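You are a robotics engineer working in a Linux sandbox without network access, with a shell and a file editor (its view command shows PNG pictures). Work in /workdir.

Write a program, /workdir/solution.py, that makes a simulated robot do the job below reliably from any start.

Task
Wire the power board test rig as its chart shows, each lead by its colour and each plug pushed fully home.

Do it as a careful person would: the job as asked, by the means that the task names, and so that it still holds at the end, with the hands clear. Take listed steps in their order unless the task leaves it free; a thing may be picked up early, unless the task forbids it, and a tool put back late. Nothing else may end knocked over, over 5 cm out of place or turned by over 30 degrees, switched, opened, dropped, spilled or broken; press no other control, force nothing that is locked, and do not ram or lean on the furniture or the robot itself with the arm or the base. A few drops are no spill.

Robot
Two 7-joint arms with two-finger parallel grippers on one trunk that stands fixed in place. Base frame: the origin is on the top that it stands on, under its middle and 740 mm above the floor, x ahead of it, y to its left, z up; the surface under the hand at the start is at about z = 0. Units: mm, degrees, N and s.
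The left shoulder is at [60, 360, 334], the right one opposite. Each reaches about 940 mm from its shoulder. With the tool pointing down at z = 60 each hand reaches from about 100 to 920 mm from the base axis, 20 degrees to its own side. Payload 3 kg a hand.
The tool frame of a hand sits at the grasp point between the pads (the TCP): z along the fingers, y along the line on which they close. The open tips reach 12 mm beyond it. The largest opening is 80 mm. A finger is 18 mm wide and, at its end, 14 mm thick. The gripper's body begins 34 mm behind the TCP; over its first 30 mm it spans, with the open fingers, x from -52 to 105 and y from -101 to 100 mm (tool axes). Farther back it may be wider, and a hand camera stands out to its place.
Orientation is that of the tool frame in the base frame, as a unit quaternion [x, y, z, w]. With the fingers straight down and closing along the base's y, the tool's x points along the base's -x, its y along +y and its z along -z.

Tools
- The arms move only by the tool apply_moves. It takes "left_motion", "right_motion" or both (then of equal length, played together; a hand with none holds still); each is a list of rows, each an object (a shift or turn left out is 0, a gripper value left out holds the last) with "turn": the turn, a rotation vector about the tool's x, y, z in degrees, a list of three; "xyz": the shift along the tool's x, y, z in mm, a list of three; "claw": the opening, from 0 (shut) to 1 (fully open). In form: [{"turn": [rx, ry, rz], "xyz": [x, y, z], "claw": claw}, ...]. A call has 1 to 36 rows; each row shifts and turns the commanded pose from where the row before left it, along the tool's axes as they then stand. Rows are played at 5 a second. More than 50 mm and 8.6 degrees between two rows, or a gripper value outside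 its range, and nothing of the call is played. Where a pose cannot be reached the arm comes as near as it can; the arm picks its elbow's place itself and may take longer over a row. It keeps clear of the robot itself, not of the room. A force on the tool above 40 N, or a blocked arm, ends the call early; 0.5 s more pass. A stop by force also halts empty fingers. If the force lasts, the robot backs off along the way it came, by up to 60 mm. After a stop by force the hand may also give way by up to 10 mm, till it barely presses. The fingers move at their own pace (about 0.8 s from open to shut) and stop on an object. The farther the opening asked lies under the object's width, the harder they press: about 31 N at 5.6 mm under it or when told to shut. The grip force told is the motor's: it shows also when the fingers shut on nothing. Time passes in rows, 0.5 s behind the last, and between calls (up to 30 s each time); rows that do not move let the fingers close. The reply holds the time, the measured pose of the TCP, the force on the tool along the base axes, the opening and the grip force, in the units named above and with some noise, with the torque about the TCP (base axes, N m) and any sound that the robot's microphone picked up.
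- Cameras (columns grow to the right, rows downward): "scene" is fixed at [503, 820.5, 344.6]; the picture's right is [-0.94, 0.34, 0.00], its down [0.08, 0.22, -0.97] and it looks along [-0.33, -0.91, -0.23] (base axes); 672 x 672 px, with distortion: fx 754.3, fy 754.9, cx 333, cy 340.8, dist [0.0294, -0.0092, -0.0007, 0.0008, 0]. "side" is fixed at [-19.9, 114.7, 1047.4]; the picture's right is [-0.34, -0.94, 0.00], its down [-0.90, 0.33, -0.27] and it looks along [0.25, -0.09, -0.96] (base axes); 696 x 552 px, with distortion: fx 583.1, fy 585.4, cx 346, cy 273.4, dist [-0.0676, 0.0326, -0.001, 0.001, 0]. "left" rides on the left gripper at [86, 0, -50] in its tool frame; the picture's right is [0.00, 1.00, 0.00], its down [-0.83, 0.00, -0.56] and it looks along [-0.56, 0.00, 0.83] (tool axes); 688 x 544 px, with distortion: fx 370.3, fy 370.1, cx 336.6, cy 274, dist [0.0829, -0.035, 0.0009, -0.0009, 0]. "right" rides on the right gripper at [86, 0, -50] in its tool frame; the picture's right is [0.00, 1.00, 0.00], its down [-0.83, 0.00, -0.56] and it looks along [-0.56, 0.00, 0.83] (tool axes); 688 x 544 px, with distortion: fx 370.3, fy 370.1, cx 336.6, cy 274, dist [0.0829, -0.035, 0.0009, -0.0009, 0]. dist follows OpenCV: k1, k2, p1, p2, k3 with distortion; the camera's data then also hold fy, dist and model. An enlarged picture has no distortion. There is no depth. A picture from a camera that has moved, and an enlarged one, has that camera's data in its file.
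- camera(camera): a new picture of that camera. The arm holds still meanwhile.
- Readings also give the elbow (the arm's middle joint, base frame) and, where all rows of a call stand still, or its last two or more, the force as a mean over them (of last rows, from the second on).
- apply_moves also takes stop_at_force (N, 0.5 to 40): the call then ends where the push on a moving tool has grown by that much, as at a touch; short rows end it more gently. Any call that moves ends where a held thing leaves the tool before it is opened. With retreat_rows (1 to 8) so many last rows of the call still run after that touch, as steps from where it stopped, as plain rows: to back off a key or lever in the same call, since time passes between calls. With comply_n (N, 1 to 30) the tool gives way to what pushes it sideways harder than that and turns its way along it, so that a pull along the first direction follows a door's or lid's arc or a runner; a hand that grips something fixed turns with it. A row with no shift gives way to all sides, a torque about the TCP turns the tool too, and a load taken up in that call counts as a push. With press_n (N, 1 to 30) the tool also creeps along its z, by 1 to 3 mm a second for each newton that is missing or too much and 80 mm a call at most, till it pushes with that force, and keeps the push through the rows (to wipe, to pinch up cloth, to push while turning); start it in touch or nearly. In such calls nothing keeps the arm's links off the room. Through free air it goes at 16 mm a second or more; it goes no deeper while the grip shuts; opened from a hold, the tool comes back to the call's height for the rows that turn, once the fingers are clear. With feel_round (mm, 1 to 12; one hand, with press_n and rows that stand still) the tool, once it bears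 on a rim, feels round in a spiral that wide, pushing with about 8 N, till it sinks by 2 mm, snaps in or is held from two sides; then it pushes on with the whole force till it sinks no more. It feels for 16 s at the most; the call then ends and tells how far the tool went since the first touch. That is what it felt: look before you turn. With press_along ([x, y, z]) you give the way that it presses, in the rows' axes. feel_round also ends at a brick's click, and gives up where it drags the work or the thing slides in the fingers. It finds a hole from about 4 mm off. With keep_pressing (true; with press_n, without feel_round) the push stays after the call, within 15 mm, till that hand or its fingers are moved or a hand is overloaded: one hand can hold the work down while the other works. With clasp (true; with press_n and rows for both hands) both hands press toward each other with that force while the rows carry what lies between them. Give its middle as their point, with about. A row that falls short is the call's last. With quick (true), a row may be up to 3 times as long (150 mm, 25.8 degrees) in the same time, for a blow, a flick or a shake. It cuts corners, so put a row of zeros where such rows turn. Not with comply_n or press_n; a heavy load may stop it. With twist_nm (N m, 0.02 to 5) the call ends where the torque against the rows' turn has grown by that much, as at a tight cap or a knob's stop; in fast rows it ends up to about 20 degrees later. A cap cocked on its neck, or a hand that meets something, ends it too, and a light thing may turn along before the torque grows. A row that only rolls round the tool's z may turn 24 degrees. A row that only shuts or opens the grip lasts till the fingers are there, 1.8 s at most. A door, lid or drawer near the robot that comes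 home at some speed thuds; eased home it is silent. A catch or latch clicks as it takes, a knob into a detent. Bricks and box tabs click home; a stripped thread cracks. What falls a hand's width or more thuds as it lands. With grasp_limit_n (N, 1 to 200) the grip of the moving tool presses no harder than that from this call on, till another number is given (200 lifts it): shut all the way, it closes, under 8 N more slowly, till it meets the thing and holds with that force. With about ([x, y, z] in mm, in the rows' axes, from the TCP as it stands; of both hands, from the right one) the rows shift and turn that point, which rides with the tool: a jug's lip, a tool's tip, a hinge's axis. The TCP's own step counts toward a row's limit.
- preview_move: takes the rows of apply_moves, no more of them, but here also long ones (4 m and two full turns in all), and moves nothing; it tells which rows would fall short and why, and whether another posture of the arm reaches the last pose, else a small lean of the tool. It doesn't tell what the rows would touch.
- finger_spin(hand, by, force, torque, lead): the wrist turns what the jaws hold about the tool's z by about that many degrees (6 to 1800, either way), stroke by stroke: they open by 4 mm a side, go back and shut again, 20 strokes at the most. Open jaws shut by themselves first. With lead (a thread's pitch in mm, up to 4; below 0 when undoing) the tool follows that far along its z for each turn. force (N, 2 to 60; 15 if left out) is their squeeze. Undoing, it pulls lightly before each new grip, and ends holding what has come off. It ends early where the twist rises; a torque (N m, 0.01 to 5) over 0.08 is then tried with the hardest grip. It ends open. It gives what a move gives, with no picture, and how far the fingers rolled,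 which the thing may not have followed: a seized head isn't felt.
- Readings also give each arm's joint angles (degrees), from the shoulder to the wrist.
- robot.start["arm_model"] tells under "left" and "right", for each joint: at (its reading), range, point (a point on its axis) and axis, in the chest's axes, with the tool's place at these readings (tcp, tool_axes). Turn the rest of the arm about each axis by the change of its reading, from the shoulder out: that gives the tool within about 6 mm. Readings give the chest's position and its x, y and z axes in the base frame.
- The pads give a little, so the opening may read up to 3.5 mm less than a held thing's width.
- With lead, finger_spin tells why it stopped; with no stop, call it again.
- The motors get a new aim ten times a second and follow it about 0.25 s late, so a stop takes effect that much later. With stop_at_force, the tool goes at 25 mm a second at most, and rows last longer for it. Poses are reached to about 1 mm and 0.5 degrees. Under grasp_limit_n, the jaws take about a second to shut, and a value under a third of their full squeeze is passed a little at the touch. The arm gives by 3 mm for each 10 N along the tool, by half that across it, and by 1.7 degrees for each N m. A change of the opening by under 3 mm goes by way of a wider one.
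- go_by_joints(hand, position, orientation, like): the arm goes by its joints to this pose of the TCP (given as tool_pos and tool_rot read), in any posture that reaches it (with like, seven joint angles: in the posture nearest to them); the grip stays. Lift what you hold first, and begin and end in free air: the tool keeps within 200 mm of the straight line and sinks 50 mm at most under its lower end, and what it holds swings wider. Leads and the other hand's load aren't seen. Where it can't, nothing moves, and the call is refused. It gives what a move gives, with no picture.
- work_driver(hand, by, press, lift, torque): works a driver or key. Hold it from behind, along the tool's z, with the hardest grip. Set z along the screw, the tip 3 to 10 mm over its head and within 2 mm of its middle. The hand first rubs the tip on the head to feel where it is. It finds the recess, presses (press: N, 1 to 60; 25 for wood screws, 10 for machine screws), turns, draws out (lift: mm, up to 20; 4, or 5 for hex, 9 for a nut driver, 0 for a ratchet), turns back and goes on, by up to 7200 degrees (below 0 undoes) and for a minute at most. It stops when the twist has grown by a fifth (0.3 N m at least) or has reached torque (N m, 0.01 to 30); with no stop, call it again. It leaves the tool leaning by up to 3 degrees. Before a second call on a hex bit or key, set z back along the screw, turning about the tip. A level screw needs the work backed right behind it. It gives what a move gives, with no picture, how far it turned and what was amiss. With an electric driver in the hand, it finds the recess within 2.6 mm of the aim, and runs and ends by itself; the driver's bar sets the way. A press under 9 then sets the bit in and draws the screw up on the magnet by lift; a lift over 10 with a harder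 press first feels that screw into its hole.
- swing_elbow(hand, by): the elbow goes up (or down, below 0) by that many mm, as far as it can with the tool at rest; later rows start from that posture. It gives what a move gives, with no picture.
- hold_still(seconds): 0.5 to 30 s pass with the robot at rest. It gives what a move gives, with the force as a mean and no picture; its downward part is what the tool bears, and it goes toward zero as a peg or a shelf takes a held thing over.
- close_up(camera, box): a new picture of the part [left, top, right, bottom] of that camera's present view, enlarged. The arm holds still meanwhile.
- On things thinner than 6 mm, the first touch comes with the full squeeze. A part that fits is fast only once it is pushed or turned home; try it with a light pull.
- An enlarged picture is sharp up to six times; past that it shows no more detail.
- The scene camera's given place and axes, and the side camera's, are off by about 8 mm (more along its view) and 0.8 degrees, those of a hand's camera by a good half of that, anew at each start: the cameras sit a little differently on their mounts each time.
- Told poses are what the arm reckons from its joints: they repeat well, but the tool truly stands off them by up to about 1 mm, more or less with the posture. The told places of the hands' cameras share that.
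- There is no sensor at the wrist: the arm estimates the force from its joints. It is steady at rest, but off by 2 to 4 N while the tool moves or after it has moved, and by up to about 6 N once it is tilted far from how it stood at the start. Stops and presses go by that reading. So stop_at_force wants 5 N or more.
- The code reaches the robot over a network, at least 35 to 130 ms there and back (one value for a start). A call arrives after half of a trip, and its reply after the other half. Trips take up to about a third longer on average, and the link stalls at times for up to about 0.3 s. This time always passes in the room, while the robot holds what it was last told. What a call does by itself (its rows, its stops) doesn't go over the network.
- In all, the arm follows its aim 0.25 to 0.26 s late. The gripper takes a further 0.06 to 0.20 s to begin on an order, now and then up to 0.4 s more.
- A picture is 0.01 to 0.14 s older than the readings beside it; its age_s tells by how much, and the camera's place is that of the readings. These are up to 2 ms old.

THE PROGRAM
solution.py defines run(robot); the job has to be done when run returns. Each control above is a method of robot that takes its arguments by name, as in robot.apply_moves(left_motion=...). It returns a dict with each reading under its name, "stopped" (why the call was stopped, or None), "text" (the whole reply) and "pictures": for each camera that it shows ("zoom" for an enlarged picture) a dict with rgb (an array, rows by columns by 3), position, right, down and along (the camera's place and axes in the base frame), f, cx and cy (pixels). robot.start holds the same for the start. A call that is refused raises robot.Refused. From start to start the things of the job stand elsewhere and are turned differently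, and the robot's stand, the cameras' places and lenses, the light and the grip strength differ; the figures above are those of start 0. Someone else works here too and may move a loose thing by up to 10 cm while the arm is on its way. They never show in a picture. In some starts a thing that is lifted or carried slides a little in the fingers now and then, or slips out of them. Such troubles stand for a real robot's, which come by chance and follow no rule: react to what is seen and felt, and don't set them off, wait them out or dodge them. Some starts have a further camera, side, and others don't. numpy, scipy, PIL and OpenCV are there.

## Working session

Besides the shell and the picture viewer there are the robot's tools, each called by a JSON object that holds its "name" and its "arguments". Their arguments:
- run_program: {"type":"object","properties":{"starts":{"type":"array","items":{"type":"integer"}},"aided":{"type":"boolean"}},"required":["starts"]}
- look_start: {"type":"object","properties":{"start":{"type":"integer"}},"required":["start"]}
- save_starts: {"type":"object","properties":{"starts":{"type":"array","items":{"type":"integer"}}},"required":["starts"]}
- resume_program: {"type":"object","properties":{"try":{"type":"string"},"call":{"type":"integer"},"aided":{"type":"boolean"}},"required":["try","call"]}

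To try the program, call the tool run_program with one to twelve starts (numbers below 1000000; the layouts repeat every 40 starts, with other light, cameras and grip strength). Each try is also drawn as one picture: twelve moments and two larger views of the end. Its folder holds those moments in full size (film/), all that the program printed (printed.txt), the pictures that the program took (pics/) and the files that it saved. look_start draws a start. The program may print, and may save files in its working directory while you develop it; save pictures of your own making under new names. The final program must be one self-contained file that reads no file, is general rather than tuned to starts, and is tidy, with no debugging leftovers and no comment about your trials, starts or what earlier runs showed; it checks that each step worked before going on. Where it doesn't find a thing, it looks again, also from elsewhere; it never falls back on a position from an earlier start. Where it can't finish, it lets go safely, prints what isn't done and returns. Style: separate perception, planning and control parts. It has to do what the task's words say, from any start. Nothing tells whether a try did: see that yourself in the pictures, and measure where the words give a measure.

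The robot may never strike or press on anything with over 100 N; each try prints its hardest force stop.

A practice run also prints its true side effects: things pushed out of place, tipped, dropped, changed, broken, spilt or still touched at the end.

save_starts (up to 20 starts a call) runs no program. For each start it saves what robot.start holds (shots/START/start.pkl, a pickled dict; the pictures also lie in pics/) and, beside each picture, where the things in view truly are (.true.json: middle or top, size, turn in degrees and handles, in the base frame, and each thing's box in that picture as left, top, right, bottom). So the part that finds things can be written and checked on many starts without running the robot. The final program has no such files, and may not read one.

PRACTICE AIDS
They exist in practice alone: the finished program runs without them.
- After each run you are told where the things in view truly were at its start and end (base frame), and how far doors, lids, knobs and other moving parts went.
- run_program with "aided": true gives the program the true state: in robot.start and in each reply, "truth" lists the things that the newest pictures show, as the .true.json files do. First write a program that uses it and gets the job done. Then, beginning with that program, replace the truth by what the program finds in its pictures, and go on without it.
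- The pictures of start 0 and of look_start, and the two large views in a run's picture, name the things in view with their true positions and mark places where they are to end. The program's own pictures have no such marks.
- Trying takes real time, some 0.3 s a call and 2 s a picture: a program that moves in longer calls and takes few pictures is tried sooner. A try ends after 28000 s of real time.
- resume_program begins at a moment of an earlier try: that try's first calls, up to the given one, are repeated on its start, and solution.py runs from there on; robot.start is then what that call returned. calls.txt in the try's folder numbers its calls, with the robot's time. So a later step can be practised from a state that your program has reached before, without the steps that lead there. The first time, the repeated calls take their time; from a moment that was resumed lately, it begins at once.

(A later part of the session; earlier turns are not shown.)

```bash
cd /workdir && cat src/i_plans.py src/j_shifts.py
```

```text
# ---- Plugging in ---------------------------------------------------------------------
# The hand takes a lying plug from above, with its camera over the cable. It sets the pin against the
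# front of an instrument and rolls the plug upright between the loosened pads; then it pushes it home.

GRASP_BACK = 22.5                               # from the barrel's front to the middle of the pads
WALL_HEADING, WALL_LEAN = 180.0, -10.0          # the tool's attitude at the instrument's front
LAST_SLANT = 2.0                                # how far from upright the front can bring a plug
LIFT = 50.0 * UP
GRASP_LEANS = (0, 10, -10)


@dataclass
class Tether:
    """Where a plug's cable runs to, how far from there the hand may take the plug, and how the cable curls."""
    anchor: np.ndarray
    reach: float = np.inf
    curl: float = 0.0

    def allows(self, route):
        distances = np.linalg.norm(np.array(route)[..., :3] - self.anchor, axis=-1)
        return distances.max(0) <= np.maximum(self.reach, distances[0] + 5)

    def winding(self, route):
        """How far the cable, which leaves on the camera's side, is wound round the fingers at each step."""
        steps = np.array([route[0], *trace(route)])
        winding = np.unwrap(bearing(self.anchor - steps[..., :3]), period=360, axis=0) - steps[..., 3]
        return np.abs(winding - winding[0] + self.curl)


@dataclass
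class Plan:
    hand: str
    posture: np.ndarray                         # at the first key of the approach
    approach: list
    onward: list                                # the keys that follow the grasp
    merit: float

    @property
    def grasp(self):
        return self.approach[-1]


def grasp_key(point, heading, lean, depth):
    """The key at which the ends of the pads lie round a point and reach by depth under it."""
    slope = np.radians(lean)
    back = (12 * np.cos(slope) + 9 * np.abs(np.sin(slope)) - depth) / np.cos(slope)
    return key_at(point + (back * np.sin(slope))[..., None] * compass(heading)
                  + (back * np.cos(slope))[..., None] * UP, heading, lean)


def plug_grasp(plug, lean):
    point = plug.point(GRASP_BACK)
    return grasp_key(point, bearing(-plug.direction), lean, np.minimum(point[..., 2] - 1.2, 9.0))


def approach_keys(room, grasp):
    """A lookout on the roomier side, the key above the grasp, a lookout on the way down, and the grasp."""
    sides = shifted(hover(grasp), 80 * compass(grasp[3] + np.array([90, -90])))
    roomier = np.argmax(room.tool_safety(sides).clip(max=2) - np.linalg.norm(sides[:, :2] - (300, 0), axis=1) / 1000)
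    return [sides[roomier], hover(grasp), shifted(grasp, 85 * UP), grasp]


def arrivals_for(room, arm, route):
    """Postures from which an arm can play a route, the safest first; with their safety and where they end."""
    arrivals, _ = safe_postures(room, arm, route[0])
    safety, ends = rehearse(room, arm, arrivals, route)
    order = np.argsort(-np.minimum(safety, 0.8), kind="stable")[:np.sum(safety > SAFE)]
    return arrivals[order], np.minimum(safety[order], 0.8), ends[order]


def hinge_of(held):
    """The point that a held plug (given in the tool frame) turns about, and its pin's reach from there.

    It is the hindmost point of the barrel that the pads touch.
    """
    back = min(BARREL_LENGTH - 3, (held.front[0] - 9) / held.direction[0])
    return held.point(back), back + PIN_LENGTH


def pivot_keys(held, wall, heading, count):
    """Keys that bring a held plug upright with its pin on a wall (a point of it), and the plug as then held.

    The pin has to meet the wall pointing a little downward.
    """
    hinge, reach = hinge_of(held)
    dip = np.degrees(np.arcsin(held.direction[2]))
    leans = np.linspace(WALL_LEAN + min(dip, 0), WALL_LEAN, count)
    slants = np.radians(np.linspace(90 + leans[0] - dip, LAST_SLANT, count))
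    keys = []
    for lean, slant, height in zip(leans, slants, np.linspace(22, 33, count)):
        axes = attitude(key_at(wall, heading, lean))
        direction = np.array([np.sin(slant), 0, -np.cos(slant)])
        tip = np.array([wall[0] - PIN_RADIUS, wall[1], height])
        keys.append(key_at(tip - (reach - PIN_RADIUS) * direction - axes @ hinge, heading, lean))
    return keys, Plug(hinge + (reach - PIN_LENGTH) * direction @ axes, direction @ axes)


def seated_key(held, socket, heading):
    """The tool's key with the held plug upright and home in the socket."""
    key = key_at(socket, heading, np.degrees(np.arctan2(held.direction[0], held.direction[2])))
    return shifted(key, -attitude(key) @ held.front)


def socket_route(start, seated):
    """From the end of the pivot to just over the socket, clear of the plugs in the row."""
    over = shifted(seated, (PIN_LENGTH + 8) * UP)
    raised = np.array([start[0] - 6, start[1], over[2], *start[3:]])
    if abs(over[1] - start[1]) < 15:
        return [raised, over]
    return [shifted(raised, -35 * X_AXIS), shifted(over, -60 * X_AXIS), over]


def detour_route(start, seated):
    """The same when a cable lies across the hand's back: out from under it, and down to the socket from above."""
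    raised, high = socket_route(start, seated)[0], shifted(seated, 60 * UP)
    ducked = shifted(start, -50 * X_AXIS)
    return [raised, shifted(start, -6 * X_AXIS), ducked, shifted(ducked, (high[2] - ducked[2]) * UP), high]


def standing_grasp(socket, heading):
    return key_at(socket + 28 * UP, heading, -6)


def revisit_keys(socket):
    """Down in front of a plug that stands in its socket, and on till it is between the fingers."""
    grasp = standing_grasp(socket, WALL_HEADING)
    before = shifted(grasp, -30 * X_AXIS)
    return [hover(before), before, grasp]


def carry_routes(start, end, count):
    """Routes from start to end: straight ones first, then random ones that swing wide and turn either way."""
    random = np.random.default_rng(1)
    wide = (np.arange(count) >= count // 6)[:, None]
    turn_by = wrapped(end[3] - start[3])
    ends = np.tile(end, (count, 1))
    ends[:, 3] = start[3] + turn_by - 360 * np.sign(turn_by) * (np.arange(count) % 2)
    route = [np.tile(start, (count, 1))]
    for share in (0.3, 0.7):
        key = start + (ends - start) * np.clip(share + wide * random.uniform(-0.6, 0.6, (count, 5)), 0, 1)
        key[:, :3] += wide * random.uniform((-40, -30, 0), (70, 30, 50), (count, 3))
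        key[:, 0] = np.minimum(key[:, 0], end[0] - 25)
        route.append(key)
    return [*route, ends]


def best_carry(room, arm, postures, start, onward, tether, count=150):
    """The best route from start to the first of the onward keys, from which the rest of them can be played too.

    Gives the index of the posture that it begins with, the route and its merit; or None.
    """
    route = carry_routes(start, onward[0], count)
    length = np.linalg.norm(np.diff(np.array(route)[..., :3], axis=0), axis=-1).sum(0)
    winding = tether.winding(route)
    merit = -length / 2000 - np.maximum(winding.max(0) - 140, 0) / 200
    chosen = np.flatnonzero(tether.allows(route) & (winding[-1] < 190))
    if not len(chosen):
        return None
    index = np.arange(len(chosen)) % len(postures)
    route = [key[chosen] for key in route]
    safety, _ = rehearse(room, arm, postures[index], route + [route[-1] + key - onward[0] for key in onward[1:]])
    merit = np.where(safety > SAFE, np.minimum(safety, 0.8) + merit[chosen], -np.inf)
    best = np.argmax(merit)
    return (index[best], [key[best] for key in route], merit[best]) if safety[best] > SAFE else None


def plugging_keys(held, socket):
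    """The keys from above the wall to the socket and out again, in outline."""
    pivot, upright = pivot_keys(held, socket - WALL_TO_SOCKET * X_AXIS, WALL_HEADING, 3)
    seated = seated_key(upright, socket, WALL_HEADING)
    before = shifted(pivot[0], -14 * X_AXIS)
    return [shifted(before, 35 * UP), before, *pivot, *socket_route(pivot[-1], seated), seated, hover(seated)]


def plan_plugging(room, plug, socket, tether, arms):
    """The best plan to take a lying plug to a socket by way of the wall, or None."""
    plans = []
    for lean in GRASP_LEANS:
        grasp = plug_grasp(plug, lean)
        if room.tool_safety(grasp) < SAFE:
            continue
        approach, lifted = approach_keys(room, grasp), shifted(grasp, LIFT)
        onward = plugging_keys(plug.in_frame(grasp[:3], attitude(grasp)), socket)
        for arm in arms:
            arrivals, safety, ends = arrivals_for(room, arm, [*approach, lifted])
            carry = len(ends) and best_carry(room, arm, ends[safety > safety[0] - 0.2][:7], lifted, onward, tether)
            if carry:
                index, route, merit = carry
                plans.append(Plan(arm.name, arrivals[index], approach, route, merit + safety[index] - 0.8))
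        if any(plan.merit > 0.45 for plan in plans):
            break
    return max(plans, key=lambda plan: plan.merit, default=None)


def plan_unplugging(room, socket, other_socket, arms):
    """A plan to pull out a plug and lay it down far from its lead's other socket, which stretches the lead; or None."""
    approach = revisit_keys(socket)
    pulled = shifted(approach[-1], 40 * UP)
    for y in sorted(np.linspace(-270, 270, 7), key=lambda y: -abs(y - other_socket[1])):
        down = key_at([room.front_x - 110, y, 50], *pulled[3:])
        onward = [pulled, shifted(pulled, -80 * X_AXIS), shifted(down, 40 * UP), down]
        for arm in arms:
            arrivals = arrivals_for(room, arm, [*approach, *onward, hover(down)])[0]
            if len(arrivals):
                return Plan(arm.name, arrivals[0], approach, onward, 0.0)
    return None


# ---- Bringing a plug out into the open -----------------------------------------------
# A plug that lies too near an instrument, a plugged socket or the robot is first moved: the hand
# drags it by its cable, or rakes it away from the instruments with shut fingers.

@dataclass
class Stroke:
    """A way to move a plug, with a choice of level shifts for the hand and the merit of each."""
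    kind: str                                   # "drag" or "rake"
    hold: Rod
    grasp: np.ndarray
    shifts: np.ndarray
    merits: np.ndarray


def drag_shifts(shift):
    return [20 * UP, shift + 20 * UP, shift + 6 * UP]


def stroke_keys(kind, grasp, shift):
    return [shifted(grasp, step) for step in (drag_shifts(shift) if kind == "drag" else [shift])]


def towed(plug, leash, path):
    """Where a plug comes to lie when a point of its cable, leash mm away, is led along a path."""
    place, direction = plug.point(BARREL_LENGTH / 2), plug.direction
    for point in path:
        offset = (place - point) * (1, 1, 0)
        pulled = np.maximum(np.linalg.norm(offset, axis=-1, keepdims=True) - leash, 0)
        place, direction = place - pulled * unit(offset), unit(direction + pulled / 15 * unit(offset))
    return Plug(place + BARREL_LENGTH / 2 * direction, direction)


def comfort(room, plug):
    """How surely plugs that lie about so can be taken: 1 at best, 0 or less where they can't."""
    errors = np.array([(0, 0, 0, 0, 0), (8, 15, 0, 15, 0), (8, -15, 0, -15, 0), (-12, 15, 0, -15, 0), (-12, -15, 0, 15, 0)])
    roomy = np.clip(room.tool_safety(plug_grasp(plug, 0.0)[..., None, :] + errors) / 0.8, 0, 1).mean(-1)
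    cramped = 1.5 * np.maximum(160 - plug.front[..., 0], 0) + np.maximum(np.abs(plug.front[..., 1]) - 280, 0)
    return roomy - cramped / 200


def outlook(room, survey, colour, plug):
    """How well it would be for plugs to lie so."""
    hindrance = survey.hindrance(colour, plug.point(GRASP_BACK), bearing(plug.direction))
    return comfort(room, plug) - 0.3 * hindrance.clip(max=1) + (150 - np.abs(plug.front[..., 1])) / 2500


def rod_grasp(rod, heading, lean):
    return grasp_key(rod.middle, heading, lean, min(rod.middle[2], 10.0))


def drags(room, survey, colour, plug, holds, tether):
    """The ways to drag a plug by one of some holds."""
    shifts = (np.array([30, 55, 80, 110, 145])[:, None, None] * compass(np.arange(0, 360, 20))).reshape(-1, 3)
    side, skew, lean = (values.ravel() for values in np.meshgrid((0, 180), (0, -35, 35), (0.0, 15, -15, -30, -45)))
    for hold in holds:
        leash = np.linalg.norm(hold.middle - plug.point(BARREL_LENGTH / 2))
        ends = hold.middle + shifts
        moved = towed(plug, leash, [hold.middle + share * shifts for share in np.linspace(0, 1, 7)])
        if leash < 45:
            moved = Plug(plug.front + shifts, np.broadcast_to(plug.direction, shifts.shape))
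        merits = (outlook(room, survey, colour, moved) - survey.hindrance(colour, hold.middle, hold.heading)
                  - (leash + np.linalg.norm(shifts, axis=1)) / 700)
        allowed = ((ends[:, 0] < room.front_x - 35) & (ends[:, 1] < max(hold.middle[1], room.left_y))
                   & tether.allows(np.broadcast_arrays(plug.front, moved.front)))
        best = np.argsort(-merits)
        best = best[allowed[best]][:12]
        grasps = rod_grasp(hold, hold.heading + side + skew, lean)
        safety = np.where((skew == 0) | (hold.middle[0] < room.front_x - 60), room.tool_safety(grasps), 0)
        awkward = 0.3 * np.maximum(0.8 - safety, 0) + np.abs(lean) / 300 + np.abs(skew) / 200
        for k in np.flatnonzero(safety > SAFE) if len(best) else []:
            yield Stroke("drag", hold, grasps[k], shifts[best], merits[best] - awkward[k])


def rake_key(room, barrel, lean):
    """The key at which shut fingers come down between a barrel and the instruments, or on it if the gap is too small."""
    behind = barrel.middle[0] + barrel.radius + 12 + 15 * abs(compass(barrel.heading)[0])
    return grasp_key(np.array([min(behind, room.front_x - 11.5), barrel.middle[1], 1.2]), 180.0, lean, 0.0)


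def rakes(room, survey, colour, plug):
    """The ways to rake a plug that lies along the instruments away from them. What it meets is swept along."""
    if abs(plug.direction[0]) > 0.8 or plug.front[0] < room.front_x - 120:
        return
    barrel = barrel_of(plug)
    shifts = -np.arange(15.0, 125, 10)[:, None] * X_AXIS
    moved = Plug(plug.front + shifts, np.broadcast_to(np.sign(plug.direction[1]) * Y_AXIS, shifts.shape))
    swept = np.maximum.accumulate(survey.hindrance(colour, moved.point(GRASP_BACK), bearing(moved.direction)))
    merits = comfort(room, moved) - swept.clip(max=1) * (0.4 + 0.5 * max(comfort(room, plug), 0)) + shifts[:, 0] / 400
    for lean in (0.0, 10.0, 20.0):
        grasp = rake_key(room, barrel, lean)
        slack = (barrel.middle[0] + PLUG_RADIUS + 9 - grasp[0]) * X_AXIS
        if room.tool_safety(grasp) > SAFE:
            yield Stroke("rake", barrel, grasp, shifts + slack,
                         merits - 0.3 * survey.hindrance(colour, grasp[:3], 180.0) - lean / 300)


def plan_stroke(room, stroke, arms):
    """The best plan for a stroke, or None."""
    approach, plans = approach_keys(room, stroke.grasp), []
    for arm in arms:
        arrivals, safety, ends = arrivals_for(room, arm, approach)
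        if len(arrivals):
            start, shift = np.indices((min(len(arrivals), 4), len(stroke.shifts))).reshape(2, -1)
            onward = stroke_keys(stroke.kind, stroke.grasp, stroke.shifts[shift])
            safety = np.minimum(safety[start], rehearse(room, arm, ends[start], [stroke.grasp, *onward, hover(onward[-1])])[0])
            merits = np.where(safety > SAFE, stroke.merits[shift] + 0.3 * (safety - 0.8), -np.inf)
            best = np.argmax(merits)
            if safety[best] > SAFE:
                onward = stroke_keys(stroke.kind, stroke.grasp, stroke.shifts[shift[best]])
                plans.append(Plan(arm.name, arrivals[start[best]], approach, onward, merits[best]))
    return max(plans, key=lambda plan: plan.merit, default=None)
```

```bash
cd /workdir && cat src/k_choice.py src/m_control.py
```

```text
# ---- What to do next -----------------------------------------------------------------

FAIR_MERIT = 0.3                                # an errand under this waits while there is a better one
HOME_GAP = 1.1                                  # a plug that stands no prouder than this is home
MOST_PUSHES = 6                                 # for one plug


@dataclass
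class Errand:
    kind: str                                   # "plug", "drag", "rake", "fetch" or "unplug"
    colour: str
    plug: Plug                                  # the plug that it is for
    plan: Plan
    merit: float
    socket: int = None
    tether: Tether = None
    hold: Rod = None


class Progress:
    """What the job knows of the rig, what is done and what has been tried."""

    def __init__(self, sockets, wiring):
        self.sockets, self.wiring = sockets, wiring
        self.seated = set()                             # the sockets that hold their plug
        self.gaps = {}                                  # how proud those plugs stand that are not in doubt
        self.pushes = Counter()                         # how often each socket's plug has been pushed again
        self.shifts = Counter()                         # how often each lead has been shifted to no avail so far
        self.lengths = dict.fromkeys(COLOURS, 0.0)      # the greatest span that each lead has shown
        self.tried = []                                 # kind, colour, hand and place of the errands so far

    def free(self, colour):
        return [k for k in self.wiring[colour] if k not in self.seated]

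    def taken(self, colour):
        return [k for k in self.wiring[colour] if k in self.seated]

    def set_seated(self, k, seated):
        self.seated = self.seated | {k} if seated else self.seated - {k}
        for colour in COLOURS:
            if k in self.wiring[colour]:
                self.shifts[colour] = 0

    def in_doubt(self):
        return sorted(self.seated - set(self.gaps))

    def to_push(self):
        return [k for k, gap in self.gaps.items() if gap > HOME_GAP and self.pushes[k] < MOST_PUSHES]

    def note(self, errand):
        self.shifts[errand.colour] += errand.hold is not None
        place = errand.hold.middle if errand.hold else errand.plug.point(GRASP_BACK)
        self.tried.append((errand.kind, errand.colour, errand.plan.hand, place))

    def tries(self, kind, colour, place, hand=None):
        """How often much the same has been tried before."""
        return sum((kind, colour) == past[:2] and hand in (None, past[2]) and np.linalg.norm((place - past[3])[:2]) < 14
                   for past in self.tried)

    def count(self, kind, colour):
        return sum((kind, colour) == past[:2] for past in self.tried)

    def tether(self, colour):
        """What holds back the loose plug of a lead whose other plug is home."""
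        home = self.taken(colour)
        if not home:
            return Tether(np.zeros(3))
        span = np.linalg.norm(np.subtract(*self.sockets[self.wiring[colour]]))
        return Tether(self.sockets[home[0]] + 40 * UP, max(self.lengths[colour] - 95, span + 70))

    def report(self):
        lacking = [f"the {colour} plug of socket {k + 1} from the left is "
                   + ("not seen to be home" if k in self.seated else "not in")
                   for colour in COLOURS for k in self.wiring[colour] if self.gaps.get(k, np.inf) > HOME_GAP]
        return f"Not done: {'; '.join(lacking)}." if lacking else "The rig is wired as its chart shows."


class Chooser:
    """Picks the next errand from a survey."""

    def __init__(self, room, progress, survey):
        self.room, self.progress, self.survey = room, progress, survey
        self.loose = {colour: sorted(survey.plugs[colour][:len(progress.free(colour))], key=lambda plug: -plug.front[1])
                      for colour in COLOURS if progress.free(colour)}
        for colour, plugs in self.loose.items():
            if len(plugs) == 2:
                span = np.linalg.norm(plugs[0].front - plugs[1].front)
                progress.lengths[colour] = max(progress.lengths[colour], span)

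    def all_in_view(self, colour):
        return len(self.loose[colour]) == len(self.progress.free(colour))

    def urgency(self, colour):
        """A lead that is begun comes first; then those that lie on top, and of them the one nearest the instruments."""
        plugs = self.loose[colour]
        if not self.all_in_view(colour):
            return -1.0
        if len(plugs) == 1:
            return 3.0
        return self.survey.lies_on_top(colour, plugs) + np.mean([plug.front[0] for plug in plugs]) / 300

    def arms_for(self, kind, colour, place):
        """The arms that have failed least at this."""
        tries = {name: self.progress.tries(kind, colour, place, name) for name in HANDS}
        return [self.room.arms[name] for name in HANDS if tries[name] == min(tries.values())]

    def plugging(self, colour):
        """The best way to plug in one of a lead's loose plugs, or None."""
        plugs, free, errands = self.loose[colour], self.progress.free(colour), []
        for n, plug in enumerate(plugs):
            place = plug.point(GRASP_BACK)
            for m, k in enumerate(free):
                socket, tether = self.progress.sockets[k], self.progress.tether(colour)
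                merit = (1 - self.survey.hindrance(colour, place, bearing(plug.direction))
                         - 0.45 * self.progress.tries("plug", colour, place))
                if not self.all_in_view(colour):
                    merit -= 0.9
                if len(plugs) == 2:
                    tether = Tether(plugs[1 - n].front)
                    path = [*np.linspace(place, socket - 75 * X_AXIS, 8), socket]
                    other = towed(plugs[1 - n], self.progress.lengths[colour] - 95, path)
                    merit += 0.8 * (comfort(self.room, other) - 1) - 0.3 * (n != m)
                tether.curl = self.survey.curl(colour, plug, tether.anchor)
                errands.append(Errand("plug", colour, plug, None, merit - np.linalg.norm(socket - place) / 3000, k, tether))
        for errand in sorted(errands, key=lambda errand: -errand.merit):
            errand.plan = plan_plugging(self.room, errand.plug, self.progress.sockets[errand.socket], errand.tether,
                                        self.arms_for("plug", colour, errand.plug.point(GRASP_BACK)))
            if errand.plan:
                return errand
        return None

    def holds(self, colour, plug, shown):
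        """Places on the cable to drag a plug by. Near a socket the cable rises from the table."""
        taken = self.progress.sockets[self.progress.taken(colour)]
        return [hold for hold in self.survey.cable_holds(colour, shown)
                if 45 < np.linalg.norm(hold.middle - plug.front) < 240
                and np.all(np.linalg.norm(taken - hold.middle, axis=1) > 140)]

    def shifting(self, colour, plug):
        """The best way to bring a plug out into the open, or None."""
        holds = [barrel_of(plug), *self.holds(colour, plug, self.survey.trail(colour, plug, 16))]
        strokes = [*drags(self.room, self.survey, colour, plug, holds, self.progress.tether(colour)),
                   *rakes(self.room, self.survey, colour, plug)]
        return self.best_stroke(colour, plug, strokes)

    def fetching(self, colour):
        """The best way to drag out a plug that is not in view and may lie on an instrument, or None."""
        shown = self.survey.maps[colour] > 0.45
        if not shown.any():
            return None
        socket = min(self.progress.sockets[self.progress.free(colour)],
                     key=lambda socket: np.linalg.norm(self.survey.grid[shown] - socket, axis=1).min())
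        plug = Plug(np.append(socket[:2] + (20, 0), PLUG_RADIUS), X_AXIS)
        strokes = drags(self.room, self.survey, colour, plug, self.holds(colour, plug, shown), self.progress.tether(colour))
        errand = self.best_stroke(colour, plug, list(strokes))
        return errand and replace(errand, kind="fetch", merit=0.2 - 0.25 * self.progress.count("fetch", colour))

    def unplugging(self, colour):
        """The last resort for a lead that is begun: to take it out and lay it on the table afresh; or None."""
        for k in self.progress.taken(colour):
            socket, other = self.progress.sockets[[k, self.progress.free(colour)[0]]]
            plan = plan_unplugging(self.room, socket, other, self.arms_for("unplug", colour, socket))
            merit = -0.1 - 0.25 * self.progress.count("unplug", colour)
            return plan and Errand("unplug", colour, Plug(socket, -UP), plan, merit, k)
        return None

    def best_stroke(self, colour, plug, strokes):
        futility = 0.08 * max(0, self.progress.shifts[colour] - 4)
        for stroke in strokes:
            tries = self.progress.tries(stroke.kind, colour, stroke.hold.middle)
            stroke.merits = stroke.merits - 0.4 * tries - futility
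        best = None
        for stroke in sorted(strokes, key=lambda stroke: -stroke.merits.max())[:80]:
            if best and best.merit > stroke.merits.max() - 0.1:
                break
            plan = plan_stroke(self.room, stroke, self.arms_for(stroke.kind, colour, stroke.hold.middle))
            if plan and (not best or plan.merit > best.merit):
                best = Errand(stroke.kind, colour, plug, plan, plan.merit, hold=stroke.hold)
        return best

    def ease(self, colour, plug):
        """How readily a plug can be taken where it lies: 1 at best."""
        place = plug.point(GRASP_BACK)
        return (comfort(self.room, plug) - self.survey.hindrance(colour, place, bearing(plug.direction))
                - 0.45 * self.progress.tries("plug", colour, place))

    def errand_for(self, colour):
        """The next step for a lead: to plug it in if that looks well, else to shift its worse placed plug."""
        plugging = self.plugging(colour)
        if plugging and (plugging.merit > 0.55 or not self.all_in_view(colour)):
            return plugging
        for plug in sorted(self.loose[colour], key=lambda plug: self.ease(colour, plug)):
            shifting = (not plugging or self.ease(colour, plug) < 0.5) and self.shifting(colour, plug)
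            if shifting and (not plugging or shifting.merit > plugging.merit):
                return shifting
        return plugging

    def next_errand(self):
        errands = []
        for colour in sorted(self.loose, key=self.urgency, reverse=True):
            errand = self.errand_for(colour)
            if errand and errand.merit > FAIR_MERIT:
                return errand
            errands.append(errand)
        errands += [self.fetching(colour) for colour in self.loose if not self.all_in_view(colour)]
        errands += [self.unplugging(colour) for colour in self.loose]
        return max(filter(None, errands), key=lambda errand: errand.merit, default=None)


# ======================================================================================
# Control
# ======================================================================================

class Setback(Exception):
    """A step did not work out; the job takes stock and tries again."""


def attempt(step, *arguments):
    """Gives what a step gives, or None after a setback."""
    try:
        return step(*arguments)
    except Setback as setback:
        print(f"Setback: {setback}.")
        return None


class Link:
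    """The robot's controls, with its latest readings."""

    def __init__(self, robot):
        self.robot = robot
        self.readings = dict(robot.start)
        self.heard_pop = False                  # the sound of a plug that leaves its socket

    def call(self, control, **arguments):
        try:
            reply = getattr(self.robot, control)(**arguments)
        except self.robot.Refused as refusal:
            raise Setback(f"{control} was refused: {refusal}") from refusal
        self.readings.update(reply)
        self.heard_pop |= "pop" in str(reply.get("heard"))
        return reply


class Hand:
    """One arm with its gripper and its camera."""

    def __init__(self, link, room, name):
        self.link, self.room, self.name = link, room, name
        self.arm = room.arms[name]
        self.mount = np.zeros(6)                # how its camera is off
        self.sockets = None                     # the sockets' places, as this arm reckons them
        room.resting[name] = self.reading("joint angles")

    def reading(self, what):
        return np.array(self.link.readings[f"{self.name}_{what}"], float)

    @property
    def position(self):
        return self.reading("tool_pos")

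    @property
    def axes(self):
        return Rotation.from_quat(self.reading("tool_rot")).as_matrix()

    @property
    def key(self):
        axes = self.axes
        heading = bearing(axes[:, 1]) + 90
        return key_at(self.position, heading, np.degrees(np.arctan2(-axes[:, 2] @ compass(heading), -axes[2, 2])))

    @property
    def opening(self):
        return float(self.reading("opening"))

    def call(self, control, **arguments):
        reply = self.link.call(control, **arguments)
        self.room.resting[self.name] = self.reading("joint angles")
        return reply

    def play(self, rows, **options):
        """Plays rows till one is stopped; gives the last reply."""
        for first in range(0, len(rows), 36):
            reply = self.call("apply_moves", **{f"{self.name}_motion": rows[first:first + 36]}, **options)
            if reply["stopped"]:
                break
        return reply

    def key_near(self, other):
        """The hand's key, with its heading written as near to that of another key as can be."""
        key = self.key
        key[3] = other[3] + wrapped(key[3] - other[3])
        return key

    def rows_along(self, route, length):
        position, axes = self.position, self.axes
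        rows = []
        for key in trace([self.key_near(route[0]), *route], length):
            turned = Rotation.from_matrix(axes.T @ attitude(key)).as_rotvec(degrees=True)
            rows.append({"xyz": (axes.T @ (key[:3] - position)).tolist(), "turn": turned.tolist()})
            position, axes = key[:3], attitude(key)
        return rows

    def follow(self, *route, length=30.0, **options):
        """Takes the tool through the keys of a route, and makes sure that it got to the end."""
        reply = self.play(self.rows_along(route, length), **options)
        if reply["stopped"]:
            raise Setback(f"the {self.name} hand was {reply['stopped']}")
        if np.linalg.norm(self.position - route[-1][:3]) > 8:
            raise Setback(f"the {self.name} hand fell short of its aim")

    def has_room(self, *route):
        """Whether there is room for a route that was worked out from a closer look."""
        route = [self.key_near(route[0]), *route]
        return rehearse(self.room, self.arm, self.room.resting[self.name], route, 10.0)[0][0] > 0.1

    def try_to_follow(self, *route, length, force):
        """Goes along a route till the hand meets that force; tells whether it got to the end."""
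        return not self.play(self.rows_along(route, length), stop_at_force=force)["stopped"]

    def nudge(self, change, force):
        """Changes the hand's key as far as there is room; tells whether it did so without meeting that force."""
        steps = roomy_steps(self.room, self.arm, self.key, np.array(change, float))
        return len(steps) < 2 or self.try_to_follow(steps[-1], length=12, force=force)

    def travel(self, goal):
        """Takes the empty hand to a posture through free air."""
        way = find_way(self.room, self.arm, goal)
        if way is None:
            raise Setback(f"the {self.name} arm finds no way")
        for stop in way:
            start = self.room.resting[self.name]
            count = int(np.ceil(np.abs(stop - start).max() / 70))
            for q in np.linspace(start, stop, count + 1)[1:]:
                at, tool = self.arm.frames(q)[:2]
                reply = self.call("go_by_joints", hand=self.name, position=at[0].tolist(), like=q.tolist(),
                                  orientation=Rotation.from_matrix(tool[0]).as_quat().tolist())
                if reply["stopped"]:
                    raise Setback(f"the {self.name} hand was {reply['stopped']}")

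    def travel_to(self, key):
        postures, _ = safe_postures(self.room, self.arm, key)
        if not len(postures):
            raise Setback(f"the {self.name} arm has no safe posture at {key.round()}")
        self.travel(postures[0])

    def open_to(self, width):
        self.play([{"claw": width / 80}])

    def grip(self, force):
        self.play([{"claw": 0.0}, {}], grasp_limit_n=force)

    def look(self):
        return View(self.link.call("camera", camera=self.name)["pictures"][self.name], self.mount)

    def look_enlarged(self, pixel):
        box = np.round([*(pixel - (60, 48)), *(pixel + (60, 48))]).astype(int).tolist()
        return View(self.link.call("close_up", camera=self.name, box=box)["pictures"]["zoom"], self.mount)
```

```bash
cd /workdir && cat src/n_skills.py; cat dev.py; cat mk.sh ov.sh lx.sh lg.sh; cat e2.py
```

```text
# ---- Taking hold and letting go ------------------------------------------------------

NARROW = 17.0                                   # the opening with which the fingers go down among the leads
FULL_GRIP, PIVOT_GRIP = 200.0, 10.0             # N
TUG, SNAG = 9.0, 18.0                           # N: a cable drawn taut; more than it takes to brush one aside
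CLEAR_Z = 340.0                                 # a cable that hangs on the hand is taut by this height

# Changes of the hand's key that shed a cable. All cables end in the row of sockets, ahead of the robot.
SINK, EASE = (0, 0, -200, 0, 0), (0, 0, -30, 0, 0)
DUCK, GO_BACK = [SINK, (-85, 0, 0, 0, 0), SINK, (-45, 0, 0, 0, 0)], [EASE, (70, 0, 0, 0, 0)]
WAYS_OUT = [DUCK, GO_BACK, GO_BACK, [EASE, (0, 0, 0, 70, 0)], [EASE, (0, 0, 0, -140, 0)], [EASE, (0, 0, 0, 70, -35)],
            [EASE, (0, 0, 0, 0, 70)], [EASE, (0, 70, 0, 0, -35)], [EASE, (0, -140, 0, 0, 0)], DUCK, GO_BACK, GO_BACK]


def look_closely(hand, plan, place):
    """Goes through the plan's two lookouts; gives what they show round a place, the nearer sight first."""
    grid = level_grid(place[0] + np.array([-70, 70]), place[1] + np.array([-70, 70]), place[2], MAP_STEP)
    hand.open_to(NARROW)
    hand.travel(plan.posture)
    first = hand.look()
    hand.follow(plan.approach[1])
    hand.follow(plan.approach[2], length=15, stop_at_force=SNAG)
    return [Sight(view, grid, hand.room.solid_distance) for view in (hand.look(), first)]


def roomy_grasp(hand, grasps, shifts=()):
    """The first of some grasps that the hand has room for, and for the shifts that are to follow."""
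    for grasp in grasps:
        if hand.has_room(shifted(grasp, 60 * UP), grasp, *(shifted(grasp, shift) for shift in shifts)):
            return grasp
    raise Setback(f"the {hand.name} hand has too little room there")


def come_down(hand, key, force):
    """Lowers the fingers to a key; gives how far above it they met something."""
    hand.follow(shifted(key, 60 * UP), shifted(key, 18 * UP), length=8, stop_at_force=14)
    hand.try_to_follow(key, length=3, force=force)
    return hand.position[2] - key[2]


def holds(hand, widths=BARREL_WIDTHS):
    return widths[0] < hand.opening < widths[1]


def make_sure_of_hold(hand, widths=BARREL_WIDTHS):
    if not holds(hand, widths):
        raise Setback(f"the fingers stand {hand.opening:.1f} mm apart, which is not what they should hold")


def take_hold(hand, grasp, widths):
    """Goes down to a grasp and shuts the fingers on something whose width lies in a range."""
    if come_down(hand, grasp, 14) > 5:
        raise Setback("the fingers came down on something")
    hand.grip(FULL_GRIP)
    make_sure_of_hold(hand, widths)


def withdraw(hand):
    """Lets go, and rises clear of the cables. Where one lies across the hand, it tries one way out after another."""
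    def rise(force):
        return hand.nudge((0, 0, max(0.0, CLEAR_Z - hand.position[2]), 0, 0), force)

    hand.open_to(NARROW + 3)
    for way_out in WAYS_OUT:
        if rise(TUG):
            return
        for change in way_out:
            hand.nudge(change, TUG)
    if not rise(TUG) and not rise(35):
        raise Setback(f"the {hand.name} hand is caught")


# ---- Moving a plug on the table ------------------------------------------------------

def find_hold(hand, errand):
    sights = look_closely(hand, errand.plan, errand.hold.middle)
    hold, clearness = fit_rod(sights, errand.colour, errand.hold)
    if clearness < 0.35:
        raise Setback(f"the {errand.colour} lead is not where it was seen")
    return hold


def drag(hand, errand):
    hold, plan = find_hold(hand, errand), errand.plan
    shift = (plan.onward[-1] - plan.grasp)[:3] * (1, 1, 0)
    headings = plan.grasp[3] + (hold.heading - errand.hold.heading) * np.array([1, 0])
    grasp = roomy_grasp(hand, [rod_grasp(hold, heading, plan.grasp[4]) for heading in headings], drag_shifts(shift))
    if abs(np.sin(np.radians(grasp[3] - hold.heading))) > 0.2:
        hand.open_to(26 + 2 * hold.radius)
    take_hold(hand, grasp, BARREL_WIDTHS if hold.radius == PLUG_RADIUS else CABLE_WIDTHS)
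    hand.follow(*stroke_keys("drag", hand.key, shift), length=10, stop_at_force=12)


def rake(hand, errand):
    shift = (errand.plan.onward[-1] - errand.plan.grasp)[:3]
    grasp = roomy_grasp(hand, [rake_key(hand.room, find_hold(hand, errand), errand.plan.grasp[4])], [shift])
    hand.open_to(6)
    if come_down(hand, grasp, 6) > 13:
        raise Setback("the fingers came down on something")
    lower = (grasp[2] - hand.position[2]).clip(-2, 0) * UP
    hand.follow(shifted(hand.key, shift + lower), length=5, stop_at_force=SNAG)
    hand.follow(shifted(hand.key, 25 * UP))


# ---- Plugging in ---------------------------------------------------------------------

def pick_up(hand, errand):
    """Takes the errand's plug off the table; gives it as it is held."""
    sights = look_closely(hand, errand.plan, errand.plug.front)
    near = [plug for plug in spot_plugs(sights[:1], errand.colour)
            if np.linalg.norm(plug.front - errand.plug.front) < 22 and plug.direction @ errand.plug.direction > 0.8]
    plug, quality = fit_plug(sights, errand.colour, (near + [errand.plug])[0])
    if quality < 0.45:
        raise Setback(f"the {errand.colour} plug is not where it was seen")
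    lean, rise = errand.plan.grasp[4], np.degrees(np.arcsin(plug.direction[2]))
    grasps = [plug_grasp(plug, lean) for lean in (lean + max(rise, 0), lean, *GRASP_LEANS)]
    take_hold(hand, roomy_grasp(hand, grasps, [LIFT]), BARREL_WIDTHS)
    held = plug.in_frame(hand.position, hand.axes)
    return Plug(held.front * (1, 0, 1), unit(held.direction * (1, 0, 1)))


def carry(hand, held, socket, tether, passed):
    """Takes the held plug from the table to the wall before a socket, and notes the keys that it has passed."""
    lifted, onward = shifted(hand.key, LIFT), plugging_keys(held, socket)
    hand.follow(lifted, length=10, stop_at_force=SNAG)
    passed.append(lifted)
    way = best_carry(hand.room, hand.arm, hand.room.resting[hand.name][None], lifted, onward, tether)
    if not way:
        raise Setback("there is no way to the socket from here")
    for key in way[1][1:]:
        make_sure_of_hold(hand)
        hand.follow(key, length=10, stop_at_force=SNAG)
        passed.append(key)
    hand.follow(passed[-1] + onward[1] - onward[0], length=10, stop_at_force=SNAG)
    make_sure_of_hold(hand)


def touch_wall(hand, held, wall):
    """Moves the pin up to the wall; gives the plug as that shows it to be held."""
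    hinge, reach = hinge_of(held)
    direction = hand.axes @ held.direction

    def slid():
        return (wall[0] - (hand.position + hand.axes @ hinge)[0]) / direction[0] - reach - 1.5

    for _ in range(4):
        if slid() < -12:
            break
        if not hand.try_to_follow(shifted(hand.key, (slid() + 13) * X_AXIS), length=1.5, force=5) and slid() < 8:
            return Plug(held.front + slid() * held.direction, held.direction)
    raise Setback("the pin did not meet the instrument's front")


def stand_upright(hand, held, wall):
    """Rolls the held plug upright against the wall; gives it as then held."""
    held = touch_wall(hand, held, wall)
    keys, upright = pivot_keys(held, wall, hand.key[3], 12)
    hand.grip(PIVOT_GRIP)
    hand.follow(*keys, length=2.5, stop_at_force=SNAG)
    hand.grip(FULL_GRIP)
    make_sure_of_hold(hand)
    return upright


def feel_into_hole(hand):
    """Feels for the hole under the held plug and pushes it in; tells whether it was heard to snap home."""
    reply = hand.play([{}] * 3, press_n=20, feel_round=6, press_along=(hand.axes.T @ -UP).tolist())
    return "snap" in str(reply.get("heard"))


def find_hole(hand, held, socket):
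    """Takes the upright plug from the wall to the socket, and leaves it in the hole."""
    start = hand.key
    seated = seated_key(held, socket, start[3])
    poised = shifted(seated, (PIN_LENGTH + 3) * UP)
    if not hand.try_to_follow(*socket_route(start, seated), poised, length=6, force=13):
        hand.follow(*detour_route(start, seated), poised, length=6, stop_at_force=SNAG)
    make_sure_of_hold(hand)
    if not feel_into_hole(hand) and not -11 < hand.position[2] - seated[2] < PIN_LENGTH - 5:
        raise Setback("the pin did not find the hole")


def push_home(hand, socket):
    """Takes a new, square hold of a plug that stands in its socket, and pushes it down."""
    grasp = standing_grasp(socket, hand.key[3])
    hand.open_to(NARROW)
    hand.try_to_follow(grasp, length=4, force=SNAG)
    hand.grip(FULL_GRIP)
    make_sure_of_hold(hand, (BARREL_WIDTHS[0], NARROW))
    hand.try_to_follow(shifted(grasp, -16 * UP), length=1.5, force=24)
    hand.open_to(NARROW + 3)
    hand.nudge((20, 0, 0, 0, 0), TUG)           # behind the plug, so that its cable is not lifted by a pad


def put_back(hand, passed):
    """Takes a held plug back through the keys that it came by, and sets it down."""
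    if hand.position[0] > hand.room.front_x - 45:
        raised = shifted(hand.key, max(0.0, 105 - hand.position[2]) * UP - 4 * X_AXIS)
        hand.try_to_follow(raised, length=10, force=SNAG)
    for key in passed[:0:-1]:
        if not hand.try_to_follow(key, length=15, force=SNAG):
            break
    hand.try_to_follow(shifted(hand.key, (passed[0][2] + 4 - hand.position[2]) * UP), length=4, force=6)


def plug_in(hand, errand):
    """Leaves the errand's plug standing in its socket, and tells so."""
    socket = hand.sockets[errand.socket]
    held = pick_up(hand, errand)
    passed = [hand.key]
    try:
        carry(hand, held, socket, errand.tether, passed)
        held = stand_upright(hand, held, socket - WALL_TO_SOCKET * X_AXIS)
        find_hole(hand, held, socket)
    except Setback:
        if holds(hand, (CABLE_WIDTHS[0], NARROW)):
            put_back(hand, passed)
        raise
    attempt(push_home, hand, socket)
    return True


def revisit(hand, posture, approach):
    """Brings the open fingers round a plug that stands in a socket, from the front."""
    hand.open_to(NARROW + 3)
    hand.travel(posture)
    hand.follow(*approach[1:], length=8, stop_at_force=SNAG)


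def sweep_socket(hand, gap, way):
    """Draws out a plug that stands proud by gap, sweeps one way with its pin what lay under it, and puts it back."""
    hand.grip(FULL_GRIP)
    make_sure_of_hold(hand)
    drawn = shifted(hand.key, (PIN_LENGTH - gap + 1.5) * UP)
    hand.follow(drawn, length=4)
    for shifts in ([25 * UP, 25 * UP - 15 * way, -15 * way], [15 * way], [0 * way]):
        hand.try_to_follow(*shifted(drawn, np.array(shifts)), length=4, force=TUG)
    feel_into_hole(hand)


def push_again(hand, socket, gap, pushes):
    """Pushes home a plug that stands proud by gap. Where earlier pushes have not helped, a cable must lie under it."""
    approach = revisit_keys(socket)
    arrivals = arrivals_for(hand.room, hand.arm, approach)[0]
    if not len(arrivals):
        raise Setback(f"the {hand.name} hand cannot get at that socket")
    revisit(hand, arrivals[0], approach)
    if pushes % 2 and gap > CABLE_RADIUS - 0.5:
        sweep_socket(hand, gap, compass(180.0 + 60 * (pushes - 1)))
    push_home(hand, socket)


def unplug(hand, errand):
    plan = errand.plan
    revisit(hand, plan.posture, plan.approach)
    hand.grip(FULL_GRIP)
    make_sure_of_hold(hand, (BARREL_WIDTHS[0], NARROW))
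    hand.follow(plan.onward[0], length=4)
    hand.try_to_follow(*plan.onward[1:-1], length=10, force=SNAG)
    hand.try_to_follow(shifted(hand.key, (plan.onward[-1][2] - hand.position[2]) * UP), length=5, force=6)

# ---- development only
import builtins, pickle, time as _time, os, traceback
np.set_printoptions(precision=1, suppress=True, linewidth=200)
_log=open('log.txt','a')
def print(*a): _log.write(' '.join(str(v) for v in a)+'\n'); _log.flush()
_G=globals(); _J=[]
def wrap(owner,name):
    def deco(f):
        old=getattr(owner,name) if owner else _G[name]
        new=lambda *a,**k: f(old,*a,**k)
        if owner: setattr(owner,name,new)
        else: _G[name]=new
    return deco
@wrap(Arm,'__init__')
def _(old,self,name,st):
    old(self,name,st if 'arm_model' in st else pickle.load(open('/workdir/shots/0/start.pkl','rb')))
@wrap(Link,'call')
def _(old,self,control,**k):
    self.n=getattr(self,'n',0)+1
    o=old(self,control,**k)
    h=k.get('hand') or k.get('camera') or ('left' if 'left_motion' in k else 'right')
    if control in('camera','close_up'):
        pickle.dump({a:b for a,b in o.items() if a in('pictures','truth')},open('p%d.pkl'%self.n,'wb'))
        print('  #%d'%self.n,control,h); return o
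    ex={a:b for a,b in k.items() if a in('stop_at_force','press_n','feel_round','grasp_limit_n')}
    print('  #%d'%self.n,control[:5],h[0],len(k.get(h+'_motion',[])),ex or '',o[h+'_tool_pos'],'q',np.round(o[h+'_joint angles']).astype(int),'F',o[h+'_ft_force'],'w',o[h+'_opening'],o.get('heard',''),(o['stopped'] or '')[:90],'t',o['clock'])
    if o.get('heard') and 'snap' not in str(o['heard']): print('HEARD',self.n,o['heard'])
    if o['stopped'] and 'stop_at_force' not in k and 'press_n' not in k: print('STOP',self.n,o['stopped'][:100])
    return o
@wrap(None,'attempt')
def _(old,step,*a):
    try: return step(*a)
    except Setback as e:
        tb=[f.name for f in traceback.extract_tb(e.__traceback__) if f.name not in('_','<lambda>','next_round','carry_out','follow')]
        print('SETBACK',_J[0].link.n,'>'.join(tb),e)
def true_plugs(o,c):
    T=o.get('truth',[]); T=T if isinstance(T,list) else T['things']
    return [t for t in T if t['name']==c+' banana plug']
@wrap(None,'fit_plug')
def _(old,sights,colour,guess):
    plug,q=old(sights,colour,guess); T=true_plugs(_J[0].link.readings,colour); e=''
    if T:
        t=min(T,key=lambda t:np.linalg.norm(t['centre']-plug.point(7))); e=plug.point(7)-t['centre'],round(float((bearing(plug.direction)-t['yaw'])%180-90),1),t['tilt']
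    print('fit',plug.front,plug.direction*100,'%.2f'%q,e); return plug,q
@wrap(None,'fit_rod')
def _(old,sights,colour,guess):
    r,q=old(sights,colour,guess); print('rod',r.middle,int(r.heading),r.middle-guess.middle,'%.2f'%q); return r,q
@wrap(None,'touch_wall')
def _(old,hand,held,wall):
    h=old(hand,held,wall); print('slid %.1f'%((h.front-held.front)@held.direction)); return h
@wrap(None,'find_hole')
def _(old,hand,held,socket):
    seated=seated_key(held,socket,hand.key[3]); r='fail'
    try: old(hand,held,socket); r='ok'
    finally: print('insert',hand.position-seated[:3],r)
@wrap(None,'push_home')
def _(old,hand,socket):
    old(hand,socket); print('push',hand.position-socket-28*UP)
@wrap(None,'plug_gap')
def _(old,view,socket):
    r=old(view,socket); pickle.dump((vars(view),socket),open('c%d.pkl'%_J[0].link.n,'wb')); print('gap',_J[0].link.n,socket[1].round(),r[0] if r[0] is None else '%.1f'%r[0],'%.2f'%r[1],[t['centre'][2] for t in _J[0].link.readings.get('truth',[]) if 'banana' in t['name'] and np.linalg.norm(t['centre'][:2]-socket[:2])<7]); return r
@wrap(Hand,'has_room')
def _(old,self,*route):
    r=old(self,*route)
    if not r: print('noroom',route[1].round(),self.room.resting[self.name].round())
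    return r
def dev_errand(e):
    return e and f"{e.kind} {e.plan.hand} m {e.merit:.2f}/{e.plan.merit:.2f} plug {e.plug.front[:2].round()} s {e.socket} at {e.plan.approach[-1].round()} to {e.plan.onward[-1].round()}"
@wrap(Chooser,'errand_for')
def _(old,self,colour):
    e=old(self,colour); print(colour,'urg %.2f'%self.urgency(colour),[(p.front[:2].round().tolist(),int(bearing(p.direction))) for p in self.loose[colour]],dev_errand(e)); return e
@wrap(Job,'carry_out')
def _(old,self,errand):
    print('DO',self.link.n,errand.colour,dev_errand(errand)); return old(self,errand)
@wrap(Job,'next_round')
def _(old,job):
    st={k:v for k,v in vars(job).items() if k not in('link','room','hands')}
    st['_hands']={h:{k:v for k,v in vars(hand).items() if k not in('link','room','arm')} for h,hand in job.hands.items()}
    st['_room']={k:v for k,v in vars(job.room).items() if k not in('arms',)}
    st['progress']=vars(job.progress)
    pickle.dump(st,open('state%d.pkl'%job.link.n,'wb')); print('CHECKPOINT',job.link.n,sorted(job.progress.seated),'t',job.link.readings['clock'],'cpu %.0f'%_time.process_time())
    return old(job)
@wrap(Job,'get_ready')
def _(old,job):
    _J.append(job)
    if not RESUME: return old(job)
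    run,n=RESUME
    st=pickle.load(open(f'/workdir/runs/{run}/state{n}.pkl','rb')); job.link.n=n
    for h,v in st.pop('_hands').items(): vars(job.hands[h]).update(v)
    vars(job.room).update({k:v for k,v in st.pop('_room').items() if k!='resting'}); job.progress=Progress(None,None); vars(job.progress).update(st.pop('progress')); vars(job).update(st)
    for h in job.hands.values():
        if h.position[2]<235: withdraw(h)
@wrap(None,'run')
def _(old,robot):
    try: old(robot)
    except Exception: print(traceback.format_exc()); builtins.print('EXC',traceback.format_exc().splitlines()[-1])
#!/bin/bash
# mk.sh experiment.py [run call]
cd /workdir; cat src/[a-z]_*.py dev.py > solution.py
if [ -n "$2" ]; then echo "RESUME=('$2',$3)" >> solution.py; else echo "RESUME=None" >> solution.py; fi
cat $1 >> solution.py; python3 -c "import ast;ast.parse(open('solution.py').read())"; python3 -m pyflakes solution.py 2>/dev/null | head
#!/bin/bash
# ov.sh RUN: errands and setbacks, compactly
grep '^DO\|^SETBACK\|^HEARD\|^STOP\|^gap\|^Not\|^The rig' /workdir/runs/$1/log.txt | grep -v '^gap [0-9]* [-0-9.]* \(-0\|0\)\.[0-9] ' | sed 's/  */ /g; s/\.\([] ,]\)/\1/g; s/\[ /[/g; s/stopped in row.*//; s/stopped (.*//; s/ s None//; s/SETBACK/  !/; s/^DO //; s/ m \([-0-9.]*\)\/[-0-9.]*/ \1/; s/ plug \[/ [/' | cut -c1-${2:-120}
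#!/bin/bash
# lx.sh RUN from to
awk -v a=$2 -v b=$3 '/^  #/{n=substr($1,2)+0} n>=a&&n<=b' /workdir/runs/$1/log.txt | grep -v '^[a-z]* urg' | sed "s/q \[[^]]*\]//; s/  */ /g; s/'stop_at_force': /sf/; s/stopped in row/STOP/; s/(\(left\|right\) hand).*//; s/ t [0-9.]*$//; s/ apply//" | cut -c1-150
#!/bin/bash
grep -v '^  #' /workdir/runs/$1/log.txt | grep -v '^\(red\|blue\|green\|yellow\|black\) urg' | sed 's/np.float[0-9]*//g; s/array//g; s/  */ /g; s/\.\([] ,]\)/\1/g; s/stopped in row.*//; s/Rod(middle=//g; s/heading=//g; s/radius=//g; s/\(\.[0-9][0-9]\)[0-9]*/\1/g' | cut -c1-${2:-170}
MOST_ROUNDS=40
```

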